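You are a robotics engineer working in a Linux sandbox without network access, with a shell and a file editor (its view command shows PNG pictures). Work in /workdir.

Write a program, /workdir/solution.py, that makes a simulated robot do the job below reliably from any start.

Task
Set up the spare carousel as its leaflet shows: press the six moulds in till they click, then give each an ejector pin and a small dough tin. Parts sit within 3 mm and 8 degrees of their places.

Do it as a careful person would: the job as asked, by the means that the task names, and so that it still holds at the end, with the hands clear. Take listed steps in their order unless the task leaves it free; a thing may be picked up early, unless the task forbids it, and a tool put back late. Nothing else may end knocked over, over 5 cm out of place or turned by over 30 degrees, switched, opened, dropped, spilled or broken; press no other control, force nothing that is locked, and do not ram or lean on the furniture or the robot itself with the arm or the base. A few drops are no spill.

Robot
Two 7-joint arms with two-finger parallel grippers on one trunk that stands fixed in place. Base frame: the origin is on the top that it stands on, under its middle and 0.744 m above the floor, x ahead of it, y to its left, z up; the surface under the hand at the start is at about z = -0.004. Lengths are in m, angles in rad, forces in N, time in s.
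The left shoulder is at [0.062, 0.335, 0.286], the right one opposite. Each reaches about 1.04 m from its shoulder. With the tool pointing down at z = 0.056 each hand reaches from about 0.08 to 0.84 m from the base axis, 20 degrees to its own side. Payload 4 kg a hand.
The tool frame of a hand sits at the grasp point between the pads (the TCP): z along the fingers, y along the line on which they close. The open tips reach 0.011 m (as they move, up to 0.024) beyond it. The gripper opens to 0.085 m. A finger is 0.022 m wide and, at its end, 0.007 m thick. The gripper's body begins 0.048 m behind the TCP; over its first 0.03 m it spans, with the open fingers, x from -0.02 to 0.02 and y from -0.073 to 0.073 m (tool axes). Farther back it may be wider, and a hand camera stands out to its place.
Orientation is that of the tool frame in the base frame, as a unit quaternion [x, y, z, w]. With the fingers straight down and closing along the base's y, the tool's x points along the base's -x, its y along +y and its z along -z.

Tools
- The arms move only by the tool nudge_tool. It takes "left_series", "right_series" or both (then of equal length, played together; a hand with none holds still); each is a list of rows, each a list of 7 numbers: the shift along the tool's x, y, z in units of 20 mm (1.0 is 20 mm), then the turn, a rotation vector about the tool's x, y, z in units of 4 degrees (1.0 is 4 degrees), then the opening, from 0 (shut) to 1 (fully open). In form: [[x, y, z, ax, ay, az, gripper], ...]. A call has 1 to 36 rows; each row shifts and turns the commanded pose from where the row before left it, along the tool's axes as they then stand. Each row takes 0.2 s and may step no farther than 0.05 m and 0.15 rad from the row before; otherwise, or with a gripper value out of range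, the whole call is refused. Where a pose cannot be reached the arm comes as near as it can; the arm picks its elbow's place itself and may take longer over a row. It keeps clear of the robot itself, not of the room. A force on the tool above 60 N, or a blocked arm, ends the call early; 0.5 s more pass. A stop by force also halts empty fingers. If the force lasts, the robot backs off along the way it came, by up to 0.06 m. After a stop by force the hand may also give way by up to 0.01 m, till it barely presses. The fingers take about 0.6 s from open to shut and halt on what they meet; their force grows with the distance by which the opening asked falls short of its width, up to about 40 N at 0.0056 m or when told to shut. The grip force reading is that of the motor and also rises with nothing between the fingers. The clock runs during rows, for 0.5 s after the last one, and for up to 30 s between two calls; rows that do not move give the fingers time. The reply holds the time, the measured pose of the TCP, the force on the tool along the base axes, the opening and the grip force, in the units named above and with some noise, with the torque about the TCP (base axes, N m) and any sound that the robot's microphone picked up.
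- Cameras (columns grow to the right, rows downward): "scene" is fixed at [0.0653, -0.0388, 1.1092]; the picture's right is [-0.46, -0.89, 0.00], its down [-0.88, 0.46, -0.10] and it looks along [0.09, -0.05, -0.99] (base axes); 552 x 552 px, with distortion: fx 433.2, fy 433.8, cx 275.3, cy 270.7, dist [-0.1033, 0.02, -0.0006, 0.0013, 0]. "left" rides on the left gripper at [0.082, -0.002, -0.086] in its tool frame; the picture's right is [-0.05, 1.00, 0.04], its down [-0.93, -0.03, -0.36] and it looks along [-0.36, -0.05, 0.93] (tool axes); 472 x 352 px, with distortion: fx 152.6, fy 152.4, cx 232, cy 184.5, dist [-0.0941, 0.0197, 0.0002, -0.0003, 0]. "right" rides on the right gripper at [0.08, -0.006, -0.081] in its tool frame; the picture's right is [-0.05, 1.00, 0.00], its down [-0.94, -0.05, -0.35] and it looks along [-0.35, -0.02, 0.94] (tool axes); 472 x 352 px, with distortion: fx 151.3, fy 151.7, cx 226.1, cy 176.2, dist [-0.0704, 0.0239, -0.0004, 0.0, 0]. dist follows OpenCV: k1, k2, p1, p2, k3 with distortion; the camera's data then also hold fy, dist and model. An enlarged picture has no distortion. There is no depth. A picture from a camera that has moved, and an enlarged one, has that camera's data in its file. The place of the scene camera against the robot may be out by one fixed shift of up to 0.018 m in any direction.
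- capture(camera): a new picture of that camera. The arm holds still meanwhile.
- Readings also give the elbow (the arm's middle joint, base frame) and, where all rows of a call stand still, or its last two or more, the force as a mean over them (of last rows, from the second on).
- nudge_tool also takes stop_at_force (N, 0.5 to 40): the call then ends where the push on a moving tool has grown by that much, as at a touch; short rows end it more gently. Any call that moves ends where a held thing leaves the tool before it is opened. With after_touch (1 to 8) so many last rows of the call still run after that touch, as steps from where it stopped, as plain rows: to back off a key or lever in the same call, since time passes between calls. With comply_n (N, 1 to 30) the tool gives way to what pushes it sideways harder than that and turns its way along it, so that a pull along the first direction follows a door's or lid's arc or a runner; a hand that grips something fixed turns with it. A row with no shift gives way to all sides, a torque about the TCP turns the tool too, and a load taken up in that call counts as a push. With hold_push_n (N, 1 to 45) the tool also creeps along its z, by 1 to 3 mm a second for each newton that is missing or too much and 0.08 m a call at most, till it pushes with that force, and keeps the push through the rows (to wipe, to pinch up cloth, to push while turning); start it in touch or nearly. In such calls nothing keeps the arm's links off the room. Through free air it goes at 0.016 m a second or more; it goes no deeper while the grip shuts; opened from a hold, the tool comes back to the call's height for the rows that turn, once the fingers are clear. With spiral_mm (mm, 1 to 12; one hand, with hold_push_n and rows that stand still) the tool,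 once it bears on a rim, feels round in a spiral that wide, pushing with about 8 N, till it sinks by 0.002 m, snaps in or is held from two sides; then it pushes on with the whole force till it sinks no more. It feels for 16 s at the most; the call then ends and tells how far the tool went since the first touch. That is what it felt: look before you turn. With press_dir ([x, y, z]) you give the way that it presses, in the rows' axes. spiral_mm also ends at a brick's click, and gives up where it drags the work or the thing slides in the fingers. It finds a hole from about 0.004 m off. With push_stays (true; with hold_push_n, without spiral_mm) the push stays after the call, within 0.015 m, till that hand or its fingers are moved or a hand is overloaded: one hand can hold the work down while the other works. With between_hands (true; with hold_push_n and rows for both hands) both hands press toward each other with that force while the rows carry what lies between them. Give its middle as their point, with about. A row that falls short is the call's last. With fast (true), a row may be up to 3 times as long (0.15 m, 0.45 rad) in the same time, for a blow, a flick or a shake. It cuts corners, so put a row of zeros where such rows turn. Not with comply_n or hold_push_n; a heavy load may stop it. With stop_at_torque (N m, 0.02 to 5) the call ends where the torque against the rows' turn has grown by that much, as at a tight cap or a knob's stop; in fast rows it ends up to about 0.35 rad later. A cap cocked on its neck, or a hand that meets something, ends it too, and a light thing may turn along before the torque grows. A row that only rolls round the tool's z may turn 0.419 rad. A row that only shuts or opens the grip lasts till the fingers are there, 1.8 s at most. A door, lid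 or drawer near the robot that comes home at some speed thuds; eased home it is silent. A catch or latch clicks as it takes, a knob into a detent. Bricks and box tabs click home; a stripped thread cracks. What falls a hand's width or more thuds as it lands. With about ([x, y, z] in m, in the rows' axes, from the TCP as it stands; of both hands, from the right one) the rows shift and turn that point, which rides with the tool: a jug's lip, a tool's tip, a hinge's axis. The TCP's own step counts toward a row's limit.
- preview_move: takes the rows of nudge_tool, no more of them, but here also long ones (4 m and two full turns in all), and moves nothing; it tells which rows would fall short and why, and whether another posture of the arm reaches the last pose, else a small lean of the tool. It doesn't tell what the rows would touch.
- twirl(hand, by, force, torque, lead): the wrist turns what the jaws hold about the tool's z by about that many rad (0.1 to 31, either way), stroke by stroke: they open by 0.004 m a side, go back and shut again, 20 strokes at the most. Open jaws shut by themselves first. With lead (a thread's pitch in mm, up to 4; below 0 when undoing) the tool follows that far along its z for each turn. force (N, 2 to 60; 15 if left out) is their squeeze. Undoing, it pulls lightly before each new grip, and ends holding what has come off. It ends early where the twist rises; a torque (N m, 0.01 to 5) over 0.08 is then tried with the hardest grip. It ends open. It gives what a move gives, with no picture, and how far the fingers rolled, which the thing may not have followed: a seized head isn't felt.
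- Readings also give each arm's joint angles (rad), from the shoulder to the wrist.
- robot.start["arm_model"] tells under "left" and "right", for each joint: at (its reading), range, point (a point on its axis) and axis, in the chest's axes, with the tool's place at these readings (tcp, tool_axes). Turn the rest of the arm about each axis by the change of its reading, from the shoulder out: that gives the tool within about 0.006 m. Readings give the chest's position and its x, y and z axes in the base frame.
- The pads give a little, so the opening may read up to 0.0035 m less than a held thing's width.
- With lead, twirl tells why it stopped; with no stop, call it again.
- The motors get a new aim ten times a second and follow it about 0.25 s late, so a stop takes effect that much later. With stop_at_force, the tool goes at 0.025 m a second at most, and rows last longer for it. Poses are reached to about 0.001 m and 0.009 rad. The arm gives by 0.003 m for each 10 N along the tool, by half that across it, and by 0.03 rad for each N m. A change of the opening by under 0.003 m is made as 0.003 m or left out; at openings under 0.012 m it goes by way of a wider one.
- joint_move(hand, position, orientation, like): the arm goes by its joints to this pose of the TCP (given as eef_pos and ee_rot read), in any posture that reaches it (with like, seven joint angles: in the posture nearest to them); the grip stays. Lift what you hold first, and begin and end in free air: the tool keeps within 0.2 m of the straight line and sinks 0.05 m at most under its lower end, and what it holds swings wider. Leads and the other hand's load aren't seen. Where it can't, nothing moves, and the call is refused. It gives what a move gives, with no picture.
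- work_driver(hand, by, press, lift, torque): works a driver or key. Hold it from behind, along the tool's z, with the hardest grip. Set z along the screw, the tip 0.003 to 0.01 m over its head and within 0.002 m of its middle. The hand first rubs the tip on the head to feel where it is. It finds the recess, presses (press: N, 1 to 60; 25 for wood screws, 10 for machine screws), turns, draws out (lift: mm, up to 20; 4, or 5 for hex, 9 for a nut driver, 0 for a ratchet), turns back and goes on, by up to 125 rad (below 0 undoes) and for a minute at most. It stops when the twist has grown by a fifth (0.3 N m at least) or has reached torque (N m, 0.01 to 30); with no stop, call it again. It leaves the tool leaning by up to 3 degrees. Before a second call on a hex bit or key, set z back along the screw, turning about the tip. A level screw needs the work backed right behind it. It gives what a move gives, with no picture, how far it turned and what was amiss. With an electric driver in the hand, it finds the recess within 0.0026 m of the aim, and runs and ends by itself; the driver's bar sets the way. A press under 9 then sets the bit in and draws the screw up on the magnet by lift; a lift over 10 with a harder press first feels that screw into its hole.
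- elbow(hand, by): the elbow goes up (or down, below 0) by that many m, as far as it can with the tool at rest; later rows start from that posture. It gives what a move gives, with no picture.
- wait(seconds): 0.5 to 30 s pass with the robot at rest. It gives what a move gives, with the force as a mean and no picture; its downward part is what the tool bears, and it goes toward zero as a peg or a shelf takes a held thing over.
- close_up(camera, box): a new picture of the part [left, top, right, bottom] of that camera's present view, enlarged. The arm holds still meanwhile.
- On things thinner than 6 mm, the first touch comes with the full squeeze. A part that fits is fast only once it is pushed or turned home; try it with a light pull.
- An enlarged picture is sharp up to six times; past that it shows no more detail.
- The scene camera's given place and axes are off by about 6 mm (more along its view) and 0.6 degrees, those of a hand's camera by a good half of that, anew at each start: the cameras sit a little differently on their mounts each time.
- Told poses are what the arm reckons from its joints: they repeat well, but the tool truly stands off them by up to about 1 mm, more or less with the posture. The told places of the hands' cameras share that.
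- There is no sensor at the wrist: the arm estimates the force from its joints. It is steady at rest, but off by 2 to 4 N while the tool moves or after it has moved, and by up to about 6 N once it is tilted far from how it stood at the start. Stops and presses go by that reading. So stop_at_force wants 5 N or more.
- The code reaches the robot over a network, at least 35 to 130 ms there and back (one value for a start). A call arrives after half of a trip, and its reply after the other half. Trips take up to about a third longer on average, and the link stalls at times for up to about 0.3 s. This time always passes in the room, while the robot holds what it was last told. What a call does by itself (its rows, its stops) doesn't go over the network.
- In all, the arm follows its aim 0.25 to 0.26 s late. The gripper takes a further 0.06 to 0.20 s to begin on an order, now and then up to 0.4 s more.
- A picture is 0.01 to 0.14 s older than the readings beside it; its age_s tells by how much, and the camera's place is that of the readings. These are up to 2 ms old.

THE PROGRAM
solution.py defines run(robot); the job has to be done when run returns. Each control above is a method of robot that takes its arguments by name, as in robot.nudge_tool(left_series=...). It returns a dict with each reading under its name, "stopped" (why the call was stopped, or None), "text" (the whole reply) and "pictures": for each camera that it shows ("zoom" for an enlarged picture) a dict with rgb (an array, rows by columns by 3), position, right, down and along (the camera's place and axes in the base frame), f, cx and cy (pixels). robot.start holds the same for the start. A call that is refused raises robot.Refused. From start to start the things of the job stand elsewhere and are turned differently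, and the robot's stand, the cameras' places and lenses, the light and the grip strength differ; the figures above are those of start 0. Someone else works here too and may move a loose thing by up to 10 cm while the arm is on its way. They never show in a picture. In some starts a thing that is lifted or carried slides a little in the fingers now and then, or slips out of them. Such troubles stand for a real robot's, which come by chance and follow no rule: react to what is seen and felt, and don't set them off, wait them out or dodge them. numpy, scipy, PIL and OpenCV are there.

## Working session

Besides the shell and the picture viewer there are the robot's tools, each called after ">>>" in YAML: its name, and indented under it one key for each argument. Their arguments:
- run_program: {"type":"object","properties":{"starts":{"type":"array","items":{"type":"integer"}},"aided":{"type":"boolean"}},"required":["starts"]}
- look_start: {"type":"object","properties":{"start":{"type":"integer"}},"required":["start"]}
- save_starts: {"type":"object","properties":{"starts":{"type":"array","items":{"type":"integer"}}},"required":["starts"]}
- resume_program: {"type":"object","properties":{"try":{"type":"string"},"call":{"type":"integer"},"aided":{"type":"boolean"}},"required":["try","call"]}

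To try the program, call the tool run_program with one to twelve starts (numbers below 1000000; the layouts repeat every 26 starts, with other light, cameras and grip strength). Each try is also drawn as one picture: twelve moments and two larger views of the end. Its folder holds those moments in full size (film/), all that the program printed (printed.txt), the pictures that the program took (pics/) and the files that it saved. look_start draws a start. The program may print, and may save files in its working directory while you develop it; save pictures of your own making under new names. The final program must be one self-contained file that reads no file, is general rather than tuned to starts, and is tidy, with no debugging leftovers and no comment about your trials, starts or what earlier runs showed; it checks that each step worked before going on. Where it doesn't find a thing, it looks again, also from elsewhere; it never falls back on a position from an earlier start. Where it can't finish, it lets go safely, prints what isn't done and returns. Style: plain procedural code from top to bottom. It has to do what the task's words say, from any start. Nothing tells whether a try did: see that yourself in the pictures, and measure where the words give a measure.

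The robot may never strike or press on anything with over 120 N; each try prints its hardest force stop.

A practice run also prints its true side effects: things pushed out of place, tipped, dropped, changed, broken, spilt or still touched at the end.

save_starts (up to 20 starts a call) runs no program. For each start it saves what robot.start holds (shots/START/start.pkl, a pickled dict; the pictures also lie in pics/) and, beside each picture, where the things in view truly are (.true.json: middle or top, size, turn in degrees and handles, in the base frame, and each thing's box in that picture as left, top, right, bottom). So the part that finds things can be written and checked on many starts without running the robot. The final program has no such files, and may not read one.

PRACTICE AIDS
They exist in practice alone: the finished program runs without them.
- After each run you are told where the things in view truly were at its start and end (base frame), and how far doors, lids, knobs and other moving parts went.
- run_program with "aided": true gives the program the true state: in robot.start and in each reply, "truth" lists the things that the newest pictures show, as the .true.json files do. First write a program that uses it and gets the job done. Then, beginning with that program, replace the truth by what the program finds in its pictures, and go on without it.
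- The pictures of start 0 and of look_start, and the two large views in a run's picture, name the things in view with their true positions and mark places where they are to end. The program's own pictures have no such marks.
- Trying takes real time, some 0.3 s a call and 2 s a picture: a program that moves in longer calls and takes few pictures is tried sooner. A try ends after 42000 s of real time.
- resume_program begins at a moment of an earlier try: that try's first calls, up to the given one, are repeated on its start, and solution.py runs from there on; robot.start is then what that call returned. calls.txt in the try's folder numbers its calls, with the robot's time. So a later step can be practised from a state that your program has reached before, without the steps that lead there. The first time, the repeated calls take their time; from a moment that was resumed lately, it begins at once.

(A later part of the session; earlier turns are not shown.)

```bash
cd /workdir && wc -l dev/p*.py && cat dev/mk.sh && cat dev/p1_head.py dev/p2_vision.py
```

```text
   111 dev/p1_head.py
   504 dev/p2_vision.py
   166 dev/p3_arm.py
   132 dev/p4_move.py
   246 dev/p5_survey.py
   160 dev/p6_plan.py
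   327 dev/p7_job.py
    14 dev/pf0.py
    14 dev/pf1.py
    40 dev/pf2.py
    40 dev/pf3.py
    14 dev/pl0.py
    27 dev/pl1.py
    24 dev/pn0.py
     5 dev/pn1.py
    30 dev/prof.py
    37 dev/prof2.py
    36 dev/prof3.py
  1927 total
cd /workdir; cat dev/p[0-9]*.py dev/log.py > solution.py; echo "$1" >> solution.py; python3 -c "import solution"; wc -l dev/p[0-9]*.py | tail -1
"""Set up the spare carousel: six moulds pressed in, then a pin in each, then a tin in each.

The hand cameras map the bench and are checked against the carousel's seats. Each part is
looked at before it is taken, again in the fingers, and once more in its place.
"""
from functools import lru_cache
from itertools import product
from types import SimpleNamespace

import cv2
import numpy as np
from scipy.fft import fft2, ifft2
from scipy.ndimage import uniform_filter
from scipy.optimize import least_squares, linear_sum_assignment
from scipy.spatial.transform import Rotation

UP = np.array([0.0, 0.0, 1.0])

# The kit at scale 1. Profiles are half cross-sections: radius and height from the top, in mm.
KINDS = ("mould", "pin", "tin")
PROFILES = {
    "mould": [(23.7, 0), (26.65, 0), (28.1, -1.45), (28.1, -24.5), (27.2, -25.5), (17.3, -25.5), (17.3, -31.9),
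              (16.1, -33.1), (4.3, -33.1), (4.4, -18.2), (7.8, -15.3), (11.95, -15.3), (11.95, -9.8), (16.95, -9.8)],
    "pin": [(0, 0), (10.85, 0), (11.3, -0.45), (11.3, -4.9), (3.8, -4.9), (3.8, -35), (1.9, -37), (0, -37)],
    "tin": [(0, -5), (22.8, 0), (24.8, 0), (25.45, -0.95), (15.3, -16.6), (0, -16.6)],
    "seat": [(19.25, 0), (130, 0), (130, -15.5), (5.6, -15.5), (5.6, -8.8), (17.85, -8.8), (17.85, -1.5)],
    "disc": [(0, 11), (12, 11), (12, 3), (18.5, 3), (18.5, 0), (119, 0), (119, -15.5), (0, -15.5)],
}
RIM_RADII = {"mould": (0.0237, 0.0275), "pin": (0.0112,), "tin": (0.0228, 0.0252)}
WIDTH = {"mould": 0.0552, "pin": 0.0228, "tin": 0.0511}
HEIGHT = {"mould": 0.0332, "pin": 0.037, "tin": 0.0166}
SEATED_TOP = {"seat": 0.0, "mould": 0.0253, "pin": 0.0152, "tin": 0.0322}
MOULD_FLOOR = 0.0098
SUNK_PIN = 0.003
SEAT_CIRCLE = 0.0825
DISC_RADIUS = 0.119
DISC_TOP = 0.0447
TRAY_TOP = 0.004
BENCH_DEPTH = 0.78

# The robot. Columns are upright cylinders: x, y, radius and top.
SIDE = {"right": 1, "left": -1}
SHOULDER = {"right": np.array([0.0602, -0.33, 0.2859]), "left": np.array([0.0602, 0.33, 0.2859])}
UPPER_ARM, FOREARM, WRIST_TO_TOOL = 0.4208, 0.3143, 0.3095
LOWEST_JOINTS = np.array([-3.0, -2.1, -3.0, 0.2, -2.9, -1.95, -2.7])
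HIGHEST_JOINTS = np.array([3.0, 2.1, 3.0, 2.49, 2.9, 1.95, 2.7])
FULL_OPENING = 0.085
FINGER_SPHERES = 10
TRUNK_COLUMNS = [(0, 0, 0.053, 0.06), (0.033, 0, 0.036, 0.11), (-0.08, 0, 0.04, 0.125), (-0.03, 0, 0.032, 0.22),
                 (-0.06, 0, 0.032, 0.36), (-0.09, 0, 0.032, 0.5), (-0.13, 0, 0.05, 1.0),
                 (0.06, 0.33, 0.052, 0.35), (0.06, -0.33, 0.052, 0.35)]
SURVEY_HEIGHT = 0.37

# Grips by a part's head and by its foot: the width, how far under the top that is, how far the
# finger tips reach past it, and by how much the jaws are asked to shut beyond the width.
GRIPS = {
    "mould": ((0.0552, 0.0075, 0.0055, 0.012), (0.0552, 0.016, 0.006, 0.012)),
    "pin": ((0.0228, 0.0025, 0.006, 0.008), (0.0076, 0.026, 0.007, 0.007)),
    "tin": ((0.0511, 0.0005, 0.005, 0.003), (0.0511, 0.003, 0.005, 0.003)),
}
JAW_ROOM = 0.009
TIP_ROOM = 0.0012
LEANS = np.radians([0, -12, 12, -22, 22, -32, 32, -39, -45, 45])
LIFT = 0.1
DRAG = 0.06
CARRY_HEIGHT = 0.092
ENTRY = {"mould": 0.014, "pin": 0.04, "tin": 0.018}

# Slants at which a part can be set down (a mould rights itself from 50 degrees, a tin from 80), the tool's
# leans for that, and its lean for taking the part up again.
RESTS = {"mould": np.radians([0, 30, 50, 90, 180]), "pin": np.radians([75, 180]), "tin": np.radians([0, 40, 80, 180])}
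BENCH_LEANS = np.radians(np.arange(-40, 71, 10))
LEAN_AGAIN = {"mould": 0.0, "pin": 0.65, "tin": 0.0}


def unit(vectors):
    return vectors / np.maximum(np.linalg.norm(vectors, axis=-1, keepdims=True), 1e-12)


def apart(first, second):
    """Distance as seen from above."""
    return np.linalg.norm(np.asarray(first)[..., :2] - np.asarray(second)[..., :2], axis=-1)


def level(angles):
    """Level unit vectors at these angles from the x axis."""
    return np.stack([np.cos(angles), np.sin(angles), np.zeros_like(angles, float)], -1)


def all_ways(count):
    """Unit vectors spread evenly over all directions, from down to up."""
    rises = np.linspace(-0.995, 0.995, count)[:, None]
    return level(2.4 * np.arange(count)) * np.sqrt(1 - rises ** 2) + rises * UP


def around(middle, radius):
    """Twelve points on a level circle."""
    return middle + radius * level(np.arange(12) * np.pi / 6)


def slant_of(axes):
    return np.arccos(np.clip(axes[..., 2], -1, 1))


def middle_of(part):
    return part.top - part.axis * HEIGHT[part.kind] / 2


def rest_height(kind, slants):
    """How high the middle of a part's top is over its lowest point."""
    return np.max([radius * np.sin(slants) - height * np.cos(slants) for radius, height in PROFILES[kind]], 0) / 1000


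# ---------------------------------------------------------------- pictures

def as_picture(data, hand=None):
    """A picture with its camera, in the form that the functions below use."""
    axes = np.column_stack([data["right"], data["down"], data["along"]])
    axes = Rotation.from_matrix(axes).as_matrix()
    place = np.array(data["position"], float)
    return SimpleNamespace(
        rgb=np.ascontiguousarray(data["rgb"], np.uint8), hand=hand, edges={}, cast=np.ones(3),
        told=(place, axes), place=place, axes=axes,
        focal=np.array([data["f"], data.get("fy", data["f"])], float),
        middle=np.array([data["cx"], data["cy"]], float),
        dist=np.array(data.get("dist", np.zeros(5)), float))


def correct(pic, error):
    """Apply a mounting error (shift and rotation vector, camera axes) to a picture's camera."""
    place, axes = pic.told
    pic.place = place + axes @ error[:3]
    pic.axes = axes @ Rotation.from_rotvec(error[3:]).as_matrix()
    return pic


def project(pic, points):
    """Pixels of points in the base frame; far outside the picture for what is behind it."""
    local = (points - pic.place) @ pic.axes
    flat = local[..., :2] / np.maximum(local[..., 2:], 1e-3)
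    square = np.minimum((flat ** 2).sum(-1, keepdims=True), 16.0)
    pixels = pic.middle + pic.focal * flat * (1 + pic.dist[0] * square + pic.dist[1] * square ** 2)
    return np.where(square < 9.0, pixels, -1e3)


def rays(pic, pixels):
    """Unit directions of pixels in the base frame."""
    flat = ((np.asarray(pixels, float) - pic.middle) / pic.focal).reshape(-1, 1, 2)
    flat = cv2.undistortPointsIter(flat, np.eye(3), pic.dist, None, None,
                                   (cv2.TERM_CRITERIA_COUNT, 30, 0))[:, 0]
    return unit(np.column_stack([flat, np.ones(len(flat))]) @ pic.axes.T)


def on_level(pic, pixels, height):
    """Where the rays of pixels meet a level plane."""
    directions = rays(pic, pixels)
    return pic.place + directions * (height - pic.place[2]) / np.minimum(directions[:, 2:], -0.1)


def sample(image, pixels):
    """Interpolated values of an image at an array (rows, columns, 2) of pixels; 0 outside."""
    return cv2.remap(image, pixels.astype(np.float32), None, cv2.INTER_LINEAR)


def in_view(pic, points, margin=0):
    pixels = project(pic, points)
    size = np.array(pic.rgb.shape[1::-1]) - 1
    return ((pixels >= margin) & (pixels <= size - margin)).all(-1)


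def level_grid(centre, half, step):
    """A square of points on the level plane through centre."""
    offsets = np.arange(-half, half + step / 2, step)
    x, y = np.meshgrid(offsets, offsets)
    return np.asarray(centre) + np.stack([x, y, 0 * x], -1)


def edge_field(rgb, floor=1.0):
    """Edge directions as doubled angles, of length near 1 on any crisp edge, faint or strong."""
    smooth = cv2.GaussianBlur(rgb.astype(np.float32), (0, 0), 0.9)
    gx = cv2.Sobel(smooth, -1, 1, 0, scale=0.125)
    gy = cv2.Sobel(smooth, -1, 0, 1, scale=0.125)
    power = (gx * gx + gy * gy).mean(-1) + 1e-6
    softness = np.sqrt(cv2.morphologyEx(power, cv2.MORPH_OPEN, np.ones((7, 7))) / power)
    weight = np.minimum(1.5 * (1 - softness), 1) ** 2
    weight /= cv2.dilate(power, np.ones((3, 3))) + floor + 2 * np.quantile(power, 0.3)
    return np.stack([(gx * gx - gy * gy).mean(-1), (2 * gx * gy).mean(-1)], -1) * weight[..., None]


def edges_of(pic, blur):
    if blur not in pic.edges:
        pic.edges[blur] = cv2.GaussianBlur(edges_of(pic, 0), (0, 0), blur) if blur else edge_field(pic.rgb)
    return pic.edges[blur]


def edges_at(pic, pixels, blur=0):
    """The edge field at an array (rows, columns, 2) of pixels, as complex numbers."""
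    return sample(edges_of(pic, blur), pixels).view(np.complex64)[..., 0]


# ---------------------------------------------------------------- round things in pictures

@lru_cache(maxsize=None)
def visible_edges(kind, degrees, distance):
    """Edge points of a round thing, with their tangents and weights, seen from its +x side, so far off its axis."""
    profile = np.array(PROFILES[kind], float)
    solid = np.zeros((500, 1400), np.uint8)
    cv2.fillPoly(solid, [np.round(profile * [10, -10] + [0, 50]).astype(np.int32)], 1)
    solid = cv2.erode(solid, np.ones((3, 3), np.uint8))
    eye = distance * np.array([np.sin(np.radians(degrees)), 0, np.cos(np.radians(degrees))])
    points, tangents = [], []
    for (radius, height), (next_radius, next_height) in zip(profile, np.roll(profile, -1, 0)):
        if not 0 < radius < 125:
            continue
        angles = np.linspace(0, 2 * np.pi, 16 + 2 * int(radius), endpoint=False)
        points += [[radius * np.cos(a), radius * np.sin(a), height] for a in angles]
        tangents += [[-np.sin(a), np.cos(a), 0] for a in angles]
        slope = (radius - next_radius) / max(height - next_height, 1)
        grazing = (radius + slope * (eye[2] - height)) / max(eye[0], 1)
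        if next_height < height - 3 and abs(grazing) < 0.67:
            for h, side in product(np.arange(next_height + 1, height - 0.5, 1.5 * distance / eye[0]), (-1, 1)):
                outward = np.array([grazing, side * np.sqrt(1 - grazing ** 2)])
                points.append([*outward * (radius + slope * (h - height)), h])
                tangents.append([*outward * slope, 1])
    points, tangents = np.array(points), np.array(tangents)
    sight = points[:, None] + unit(eye - points)[:, None] * np.arange(0.5, 60, 0.5)[:, None]
    cells = np.stack([10 * np.hypot(sight[..., 0], sight[..., 1]), 50 - 10 * sight[..., 2]], -1)
    seen = ~sample(solid, np.round(cells)).any(1)
    points, tangents = points[seen], tangents[seen]
    flat = distance * unit(points - eye)
    weights = 1 / (1 - np.linalg.norm(flat[:, None] - flat, axis=-1) / 2).clip(0).sum(1)
    return points / 1000, tangents, weights / weights.mean()


def outline(pic, kind, scale, tops, axes, view):
    """For each of some poses of a round thing: its edges' pixels, free of distortion, and the edge field due there."""
    tops, axes = np.broadcast_arrays(np.atleast_2d(tops), np.atleast_2d(axes))
    points, tangents, weights = (values[::3 if len(tops) > 500 else 1] for values in visible_edges(kind, *view))
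    tops, axes = (tops - pic.place) @ pic.axes, axes @ pic.axes
    across = unit(np.cross(tops + 1e-7, axes))
    frames = np.float32([np.cross(across, axes), across, axes]).T
    x, y, z = frames @ np.float32(scale * points.T) + np.float32(tops.T[..., None])
    dx, dy, dz = frames @ np.float32(tangents.T)
    flat = (x + 1j * y) / np.maximum(z, 1e-3)
    way = dx + 1j * dy - flat * dz
    pixels = np.stack([pic.middle[0] + pic.focal[0] * flat.real, pic.middle[1] + pic.focal[1] * flat.imag], -1)
    return pixels, -way ** 2 * (np.float32(weights) / (way.real ** 2 + way.imag ** 2 + 1e-12))


def match(pic, kind, scale, tops, axes, view, blur=0):
    """The share of a round thing's edges that the picture shows, for each of some poses."""
    pixels, due = outline(pic, kind, scale, tops, axes, view)
    return (edges_at(pic, pixels, blur) * due.conj()).real.mean(1)


def view_of(pic, top, axis):
    """Angle off a thing's axis (degrees) and distance (mm) of the camera, coarsely."""
    sight = pic.place - top
    degrees = np.degrees(np.arccos(np.clip(unit(sight) @ axis, -1, 1)))
    return 3 * round(degrees / 3), 30 * max(3, round(np.linalg.norm(sight) / 0.03))


def joint_match(pics, kind, scale, tops, axes, blur=0):
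    """The mean match in several pictures, for poses that are near to one another."""
    top, axis = np.reshape(tops, (-1, 3)).mean(0), unit(np.reshape(axes, (-1, 3)).mean(0))
    return np.mean([match(pic, kind, scale, tops, axes, view_of(pic, top, axis), blur) for pic in pics], 0)


def climb(score, start, steps, rounds):
    """Pattern search for the highest score; score takes rows of parameters."""
    best, steps = np.array(start, float), np.array(steps, float)
    moves = np.array(list(product(*[(0, -1, 1) if step else (0,) for step in steps])))
    moves = moves[np.abs(moves).sum(1) <= 3]
    for _ in range(60):
        values = score(best + moves * steps)
        best = best + moves[values.argmax()] * steps
        if values.argmax() == 0:
            steps, rounds = steps / 2, rounds - 1
            if rounds == 0:
                break
    return best, values.max()


def fit_upright(pic, kind, scale, guess, reach):
    """The middle of the top of an upright round thing at the height of guess, and its match."""
    def score(rows):
        nearer = rows[:, 3:].clip(-0.025, 0.025)
        return match(pic, kind, scale, rows[:, :3] + nearer * (pic.place - rows[:, :3]), UP, view)

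    pixel = max((guess - pic.place) @ pic.axes[:, 2], 0.05) / pic.focal[0]
    step = max(1.5 * pixel, 0.0008, reach / 30)
    tops = level_grid(guess, reach, step).reshape(-1, 3)
    rough = match(pic, kind, scale, tops, UP, view_of(pic, guess, UP), round(0.5 * step / pixel))
    found = []
    for _ in range(4):
        start = tops[rough.argmax()]
        rough[np.linalg.norm(tops - start, axis=1) < 1.5 * step] = -1
        view = view_of(pic, start, UP)
        found.append(climb(score, [*start, 0], [step / 2, step / 2, 0, 0.008], 4))
    best, share = max(found, key=lambda item: item[1])
    return best[:3], share


def fit_depth(pic, kind, scale, top):
    """The top of an upright thing, moved along the line of sight to where its size fits best."""
    tops = top + np.linspace(-0.008, 0.008, 33)[:, None] * (top - pic.place) / (top - pic.place)[2]
    return tops[joint_match([pic], kind, scale, tops, UP).argmax()]


def fit_pose(pics, kind, scale, tops, axes, starts=6):
    """Top, axis and match of a round thing that is near one of these poses.

    One picture says little about distance and tilt, so these are then kept near those of the middle pose.
< truncated lines 335-376 >
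...., None]},
        place=pic.place, axes=np.diag([1.0, 1.0, -1.0]), focal=np.full(2, (pic.place[2] - middle[2]) / step),
        middle=(pic.place - grid[0, 0])[:2] / step, dist=np.zeros(5))


def ring_map(pic, grid, radii):
    """For each point of a level grid: how complete the circles of these radii around it are."""
    step = grid[0, 1, 0] - grid[0, 0, 0]
    field = edges_of(top_view(pic, grid), 0)
    size = int(max(radii) / step) + 2
    y, x = np.mgrid[-size:size + 1, -size:size + 1]
    ring = sum(np.maximum(0, 1 - abs(np.hypot(x, y) - radius / step)) for radius in radii)
    kernel = ring / ring.sum() * np.exp(2j * np.arctan2(y, x))
    return cv2.filter2D(field[..., 0], -1, kernel.real) + cv2.filter2D(field[..., 1], -1, kernel.imag)


def colour_cast(pic):
    """The tint of a wide picture, most of which is taken up by the grey bench."""
    lit = pic.rgb[(pic.rgb.min(-1) > 40) & (pic.rgb.max(-1) < 250)]
    return np.median(np.vstack([np.ones(3), lit / lit.mean(-1, keepdims=True)]), 0)


def patch_look(pic, centre, half):
    """The colour of a level square, and how much pattern it has beyond smooth shading."""
    face = np.float32(sample(pic.rgb, project(pic, level_grid(centre, half, half / 7))))
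    shading = np.polynomial.polynomial.polyvander2d(*np.indices(face.shape[:2]).reshape(2, -1), [2, 2])
    grey = face.mean(-1).ravel()
    pattern = grey - shading @ np.linalg.lstsq(shading, grey, rcond=None)[0]
    return np.median(face, (0, 1)) / pic.cast, pattern.std() / max(np.median(grey), 1)


def is_grey(colours):
    return colours.min(-1) > 0.65 * colours.max(-1)


def right_colour(pic, kind, top, slack=1.0):
    """Dough is yellow; moulds and pins are grey, and the head of a pin is plain and bright."""
    colour, pattern = patch_look(pic, top, 0.24 * WIDTH[kind])
    red, green, blue = colour
    if kind == "tin":
        return blue < 0.36 * (red + green) and 0.5 * red < green < 1.2 * red
    ground = np.median(sample(pic.rgb, project(pic, around(top, 0.016)[None])))
    return is_grey(colour) and (kind == "mould" or pattern < 0.04 * slack and slack * colour.mean() > 0.9 * ground)


def convincing(pics, part, scale):
    """Whether a fallen part's match rests on edges of all directions, and on something of its colour."""
    core = part.top - np.linspace(0.2, 0.8, 7)[:, None] * part.axis * HEIGHT[part.kind] * scale
    grey = np.mean([is_grey(sample(pic.rgb, project(pic, core[None])) / pic.cast) for pic in pics])
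    worst = []
    for pic in pics:
        pixels, due = outline(pic, part.kind, scale, part.top, part.axis, view_of(pic, part.top, part.axis))
        kept = np.cos(np.angle(due.T) - np.arange(12) * np.pi / 6) < 0.5
        worst.append(np.min((edges_at(pic, pixels) * due.conj()).real @ kept / (abs(due) @ kept + 1e-9)))
    enough = part.share > (0.24 if part.kind == "pin" else 0.33)
    face = part.axis[2] < 0.7 or any(right_colour(pic, part.kind, part.top, 1.8) for pic in pics)
    return enough and face and np.mean(worst) > 0.19 and (part.kind == "tin" or grey > 0.35)


def upright_parts(pic, kind, scale, height):
    """All upright parts of a kind, with their tops at this height, that a picture shows."""
    size = np.array(pic.rgb.shape[1::-1])
    middle, *corners = on_level(pic, size * np.array([(0.5, 0.5), (0, 0), (0, 1), (1, 0), (1, 1)]), height)
    grid = level_grid(middle, min(np.abs(corners - middle).max(), 0.3), 0.0012)
    rings = ring_map(pic, grid, scale * np.array(RIM_RADII[kind]))
    guesses = grid[(rings == cv2.dilate(rings, np.ones((15, 15)))) & (rings > 0.3)]
    fits = [fit_upright(pic, kind, scale, guess, 0.003) for guess in guesses
            if in_view(pic, around(guess, WIDTH[kind] / 2)).all() and right_colour(pic, kind, guess)]
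    return [SimpleNamespace(kind=kind, top=top, axis=UP, share=share) for top, share in fits if share > 0.38]


def rough_poses(pic, kind, scale, centre):
    """Tops and axes at which a part roughly matches, turned in any way and with its middle within 5 cm of a place."""
    axes = all_ways(200)
    stride = 0.00125 * pic.focal[0] / ((centre - pic.place) @ pic.axes[:, 2])
    middle, size = project(pic, centre), 39
    grid = middle + stride * level_grid([0, 0, 0], 44 + size, 1)[..., :2]
    templates = np.zeros((len(axes), 168, 168), np.complex64)
    for axis, template in zip(axes, templates):
        top = centre + axis * HEIGHT[kind] * scale / 2
        (pixels,), (due,) = outline(pic, kind, scale, top, axis, (view_of(pic, top, axis)[0], 300))
        columns, rows = (np.round((pixels - middle) / stride).astype(int).clip(-size, size) + size).T
        np.add.at(template, (rows, columns), due / (len(rows) + 15))
    maps = ifft2(fft2(edges_at(pic, grid, 1), (168, 168)) * fft2(templates).conj()).real[:, :89, :89]
    for some_maps, some_axes in zip(np.split(maps, [40, 160]), np.split(axes, [40, 160])):
        shares = some_maps.max(0)
        peaks = (shares == cv2.dilate(shares, np.ones((11, 11)))) & (shares > 0.1)
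        for pixel, axis in zip(grid[size:-size, size:-size][peaks], some_axes[some_maps.argmax(0)[peaks]]):
            yield on_level(pic, pixel, centre[2])[0] + axis * HEIGHT[kind] * scale / 2, axis


def hide_edges(pic, parts, scale):
    """Take out of a picture's edge field whatever runs along the edges of known parts."""
    field = edges_of(pic, 0).copy()
    for part in parts:
        (pixels,), due = outline(pic, part.kind, scale, part.top, part.axis, view_of(pic, part.top, part.axis))
        reach = round(0.0025 * pic.focal[0] / np.linalg.norm(part.top - pic.place))
        spots = np.round(pixels[:, None] + level_grid([0, 0, 0], reach, 1).reshape(-1, 3)[:, :2])
        agreement = edges_at(pic, spots) * due.T.conj()
        columns, rows = spots[agreement.real > 0.6 * abs(agreement)].astype(int).T
        field[rows, columns] = 0
    pic.edges = {0: field}


def tumbled_parts(pics, kind, scale, centres, bench):
    """Parts in any pose near some places, as several pictures show them."""
    guesses, tried, found = [], [], []
    for pic, centre in product(pics, centres):
        for top, axis in rough_poses(pic, kind, scale, centre):
            tops = top + np.arange(-24, 21, 2)[:, None] * 0.001 * unit(top - pic.place)
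            shares = joint_match(pics, kind, scale, tops, axis, 1)
            shares *= tops[:, 2] > bench + rest_height(kind, slant_of(axis)) * scale - 0.006
            guesses.append((shares.max(), tops[shares.argmax()], axis))
    for _, top, axis in sorted(guesses, key=lambda guess: -guess[0]):
        if len(tried) < 20 and not any(apart(top, other) < 0.006 and axis @ way > 0.8 for other, way in tried):
            tried.append((top, axis))
            top, axis, share = fit_pose(pics, kind, scale, top, axis)
            if kind == "pin" and share > 0.2 and abs(axis[2] - np.cos(RESTS[kind][0])) > 0.05 and abs(axis[2]) < 0.75:
                lying = unit(axis * [1, 1, 0]) * np.sin(RESTS[kind][0]) + np.cos(RESTS[kind][0]) * UP
                tops = top + 0.0015 * np.array(list(product(range(-3, 4), range(-3, 4), range(-4, 5))))
                top, axis, share = max((top, axis, share), fit_pose(pics, kind, scale, tops, lying),
                                       key=lambda pose: pose[2])
            found.append(SimpleNamespace(kind=kind, top=top, axis=axis, share=share))
    return found


def askew_pins(pics, scale, rim):
    """The likeliest poses of a pin that leans or lies in the mould with this rim."""
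    def possible(tops):
        return (apart(tops, rim) > 0.005) & (tops[..., 2] > rim[2] - 0.005)

    middles = rim + 0.0025 * np.array(list(product(range(-4, 5), range(-4, 5), range(-4, 3))))
    guesses = []
    for axis in all_ways(300):
        tops = middles + axis * HEIGHT["pin"] * scale / 2
        shares = joint_match(pics, "pin", scale, tops, axis, 1) * possible(tops)
        guesses.append((shares.max(), tops[shares.argmax()], axis))
    fits = [fit_pose(pics, "pin", scale, top, axis) for _, top, axis in sorted(guesses, key=lambda guess: guess[0])[-10:]]
    return [SimpleNamespace(kind="pin", top=top, axis=axis, share=share) for top, axis, share in fits if possible(top)]


# ---------------------------------------------------------------- the carousel in pictures

def find_disc(pics):
    """The rough middle of the orange disc, where these pictures agree on it, and their agreement."""
    grid = level_grid([0.3, 0, DISC_TOP], 1.2, 0.005)
    orange, seen = np.zeros(grid.shape[:2]), np.full(grid.shape[:2], 0.5)
    for pic in pics:
        hue, saturation, value = cv2.split(cv2.cvtColor(pic.rgb, cv2.COLOR_RGB2HSV))
        pixels = project(pic, grid)
        orange += sample(np.float32((hue > 4) & (hue < 32) & (saturation > 110) & (value > 70)), pixels)
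        seen += sample(np.float32(value > 55), pixels)
    radius = np.hypot(*np.mgrid[-33:34, -33:34]) * 0.005 / DISC_RADIUS
    inside, outside = radius < 0.95, (radius > 1.1) & (radius < 1.35)
    score = cv2.filter2D(orange / seen, -1, inside / inside.sum() - outside / outside.sum())
    return grid[np.unravel_index(score.argmax(), score.shape)], score.max()


def seat_places(middle, turn, scale):
    """The six seats of a disc (or of discs at rows of places)."""
    return middle[..., None, :] + SEAT_CIRCLE * scale * level(turn + np.arange(6) * np.pi / 3)


def sight_seats(pic, middle, reach):
    """The pixels of the empty seats in a picture of the whole disc."""
    grid = level_grid(middle, DISC_RADIUS + reach, 0.0012)
    rings = np.max([ring_map(pic, grid, [radius]) for radius in (0.0175, 0.019, 0.0205, 0.022)], 0)
    rings = cv2.dilate(rings, np.ones((5, 5)))
    middles = level_grid(middle, reach, 0.002).reshape(-1, 3)
    best = (-1, None, None)
    for turn, scale in product(np.radians(np.arange(0, 60, 2)), np.arange(0.88, 1.17, 0.02)):
        seats = seat_places(middles, turn, scale)
        score = sample(rings, (seats - grid[0, 0])[..., :2] / 0.0012).mean(1)
        best = max(best, (score.max(), seats[score.argmax()], scale), key=lambda item: item[0])
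    _, seats, scale = best
    for reach in (0.005, 0.001):
        fits = [fit_upright(pic, "seat", scale, seat, reach) for seat in seats]
        seats = np.array([top for top, _ in fits])
        good = np.array([share > 0.35 for _, share in fits])
        sides = np.linalg.norm(seats - np.roll(seats, 1, 0), axis=1)[good & np.roll(good, 1)]
        scale = sides.mean() / SEAT_CIRCLE if len(sides) else scale
    return project(pic, seats[good])


def adjust_camera(sightings, height, height_doubt):
    """The camera's mounting error and the disc that best explain the seats seen from several sides.

    Gives the error and the middle, turn and scale of the disc.
    """
    def misses(x):
        seats = seat_places(x[6:9], x[9], x[10])
        points = np.vstack([on_level(correct(pic, x[:6]), pixels, x[8]) for pic, pixels in sightings])
        return (points - seats[apart(points[:, None], seats).argmin(1)])[:, :2].ravel()

    def residuals(x):
        return np.r_[misses(x) / 0.0005, x[:3] / 0.008, x[3:6] / 0.01, (x[8] - height) / height_doubt]

    first = on_level(*max(sightings, key=lambda item: len(item[1])), height)[:, :2]
    middle = np.linalg.lstsq(np.c_[2 * first, np.ones(len(first))], (first ** 2).sum(1), rcond=None)[0][:2]
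    spoke = first[0] - middle
    start = np.r_[np.zeros(6), middle, height, np.arctan2(spoke[1], spoke[0]), np.linalg.norm(spoke) / SEAT_CIRCLE]
    x = least_squares(residuals, start, loss="soft_l1", f_scale=2.0, x_scale=0.01).x
    return x[:6], x[6:9], x[9], x[10]


# ---------------------------------------------------------------- the bench in pictures

def find_wall(pics, centre):
    """The wall as a huge column, from the two long edges of the bench around a point on it."""
    grid = level_grid(centre, 0.64, 0.004)
    field = np.mean([edges_of(top_view(pic, grid), 0) for pic in pics], 0)
    angles, offsets = np.radians(np.arange(-25, 25, 0.25)), np.arange(-0.6, 1.0, 0.004)
    lines = np.array([np.histogram(grid @ level(angle), offsets, weights=field @ level(2 * angle)[:2])[0]
                      for angle in angles])
    front = lines * (offsets[1:] < 0)
    back = lines * (abs(offsets[:-1] - offsets[front.argmax(1), None] - BENCH_DEPTH) < 0.03)
    best = (front.max(1) + back.max(1)).argmax()
    return (*(offsets[back[best].argmax()] - 0.015 + 50) * level(angles[best])[:2], 50, 2.0)


def raised_points(pics, bench):
    """Points above the bench on which three pictures agree that were taken at one height."""
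    def mean(image):
        return cv2.blur(image, (7, 7))

    def deviation(image):
        return np.sqrt(np.maximum(mean(image * image) - mean(image) ** 2, 0) + 1.0)

    eye, step = pics[0].place, 0.0025
    grid = level_grid([*eye[:2], bench], 0.6, step)
    flats = [sample(np.float32(pic.rgb.mean(-1)), project(pic, grid)) for pic in pics]
    zooms = 1 + np.arange(-0.15, 1.3, 0.014) * np.linspace(1, 1.9, 104)
    scores = np.ones((len(zooms), *grid.shape[:2]), np.float32)
    first, first_mean, first_deviation = flats[0], mean(flats[0]), deviation(flats[0])
    for (index, zoom), (pic, flat) in product(enumerate(zooms), zip(pics[1:], flats[1:])):
        moved = cv2.warpAffine(flat, np.c_[np.eye(2), (pic.place - eye)[:2] * (zoom - 1) / step], flat.shape)
        likeness = (mean(first * moved) - first_mean * mean(moved)) / (first_deviation * deviation(moved))
        scores[index] = np.minimum(scores[index], likeness)
    best, peak = scores.argmax(0), scores.max(0)
    scores[abs(zooms[:, None, None] - zooms[best]) < 0.13] = -1
    inside = np.all([in_view(pic, grid, 12) for pic in pics], 0)
    sure = inside & (peak > 0.88) & (1 - scores.max(0) > 2.5 * (1 - peak) + 0.03) & (first_deviation > 3)
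    points = eye + (grid[sure] - eye) / zooms[best[sure], None]
    return points[points[:, 2] > bench + 0.016]


def cloud_columns(clouds):
    """Thin columns up to those points of some clouds that are dense, or that a second cloud confirms."""
    cell, low, shape = 0.01, np.array([-0.3, -1.5, -0.05]), (150, 300, 45)
    bounds = np.c_[low, low + cell * np.array(shape)]
    nearby = np.array([uniform_filter(np.float32(np.histogramdd(cloud, shape, bounds)[0]), 3) * 27 for cloud in clouds])
    real = ((nearby > 7.5).sum(0) >= 2) | (nearby.sum(0) > 150)
    points = np.vstack(clouds)
    points = points[((points > bounds[:, 0]) & (points < bounds[:, 1])).all(1)]
    cells = ((points - low) / cell).astype(int)
    points, cells = points[real[tuple(cells.T)]], cells[real[tuple(cells.T)]]
    keys = cells[:, 0] * shape[1] + cells[:, 1]
    order = np.argsort(keys)
    groups = np.split(points[order], np.flatnonzero(np.diff(keys[order])) + 1)
    return np.reshape([(*group[:, :2].mean(0), 0.003, np.quantile(group[:, 2], 0.8))
                       for group in groups if len(group) >= 6], (-1, 4))
```

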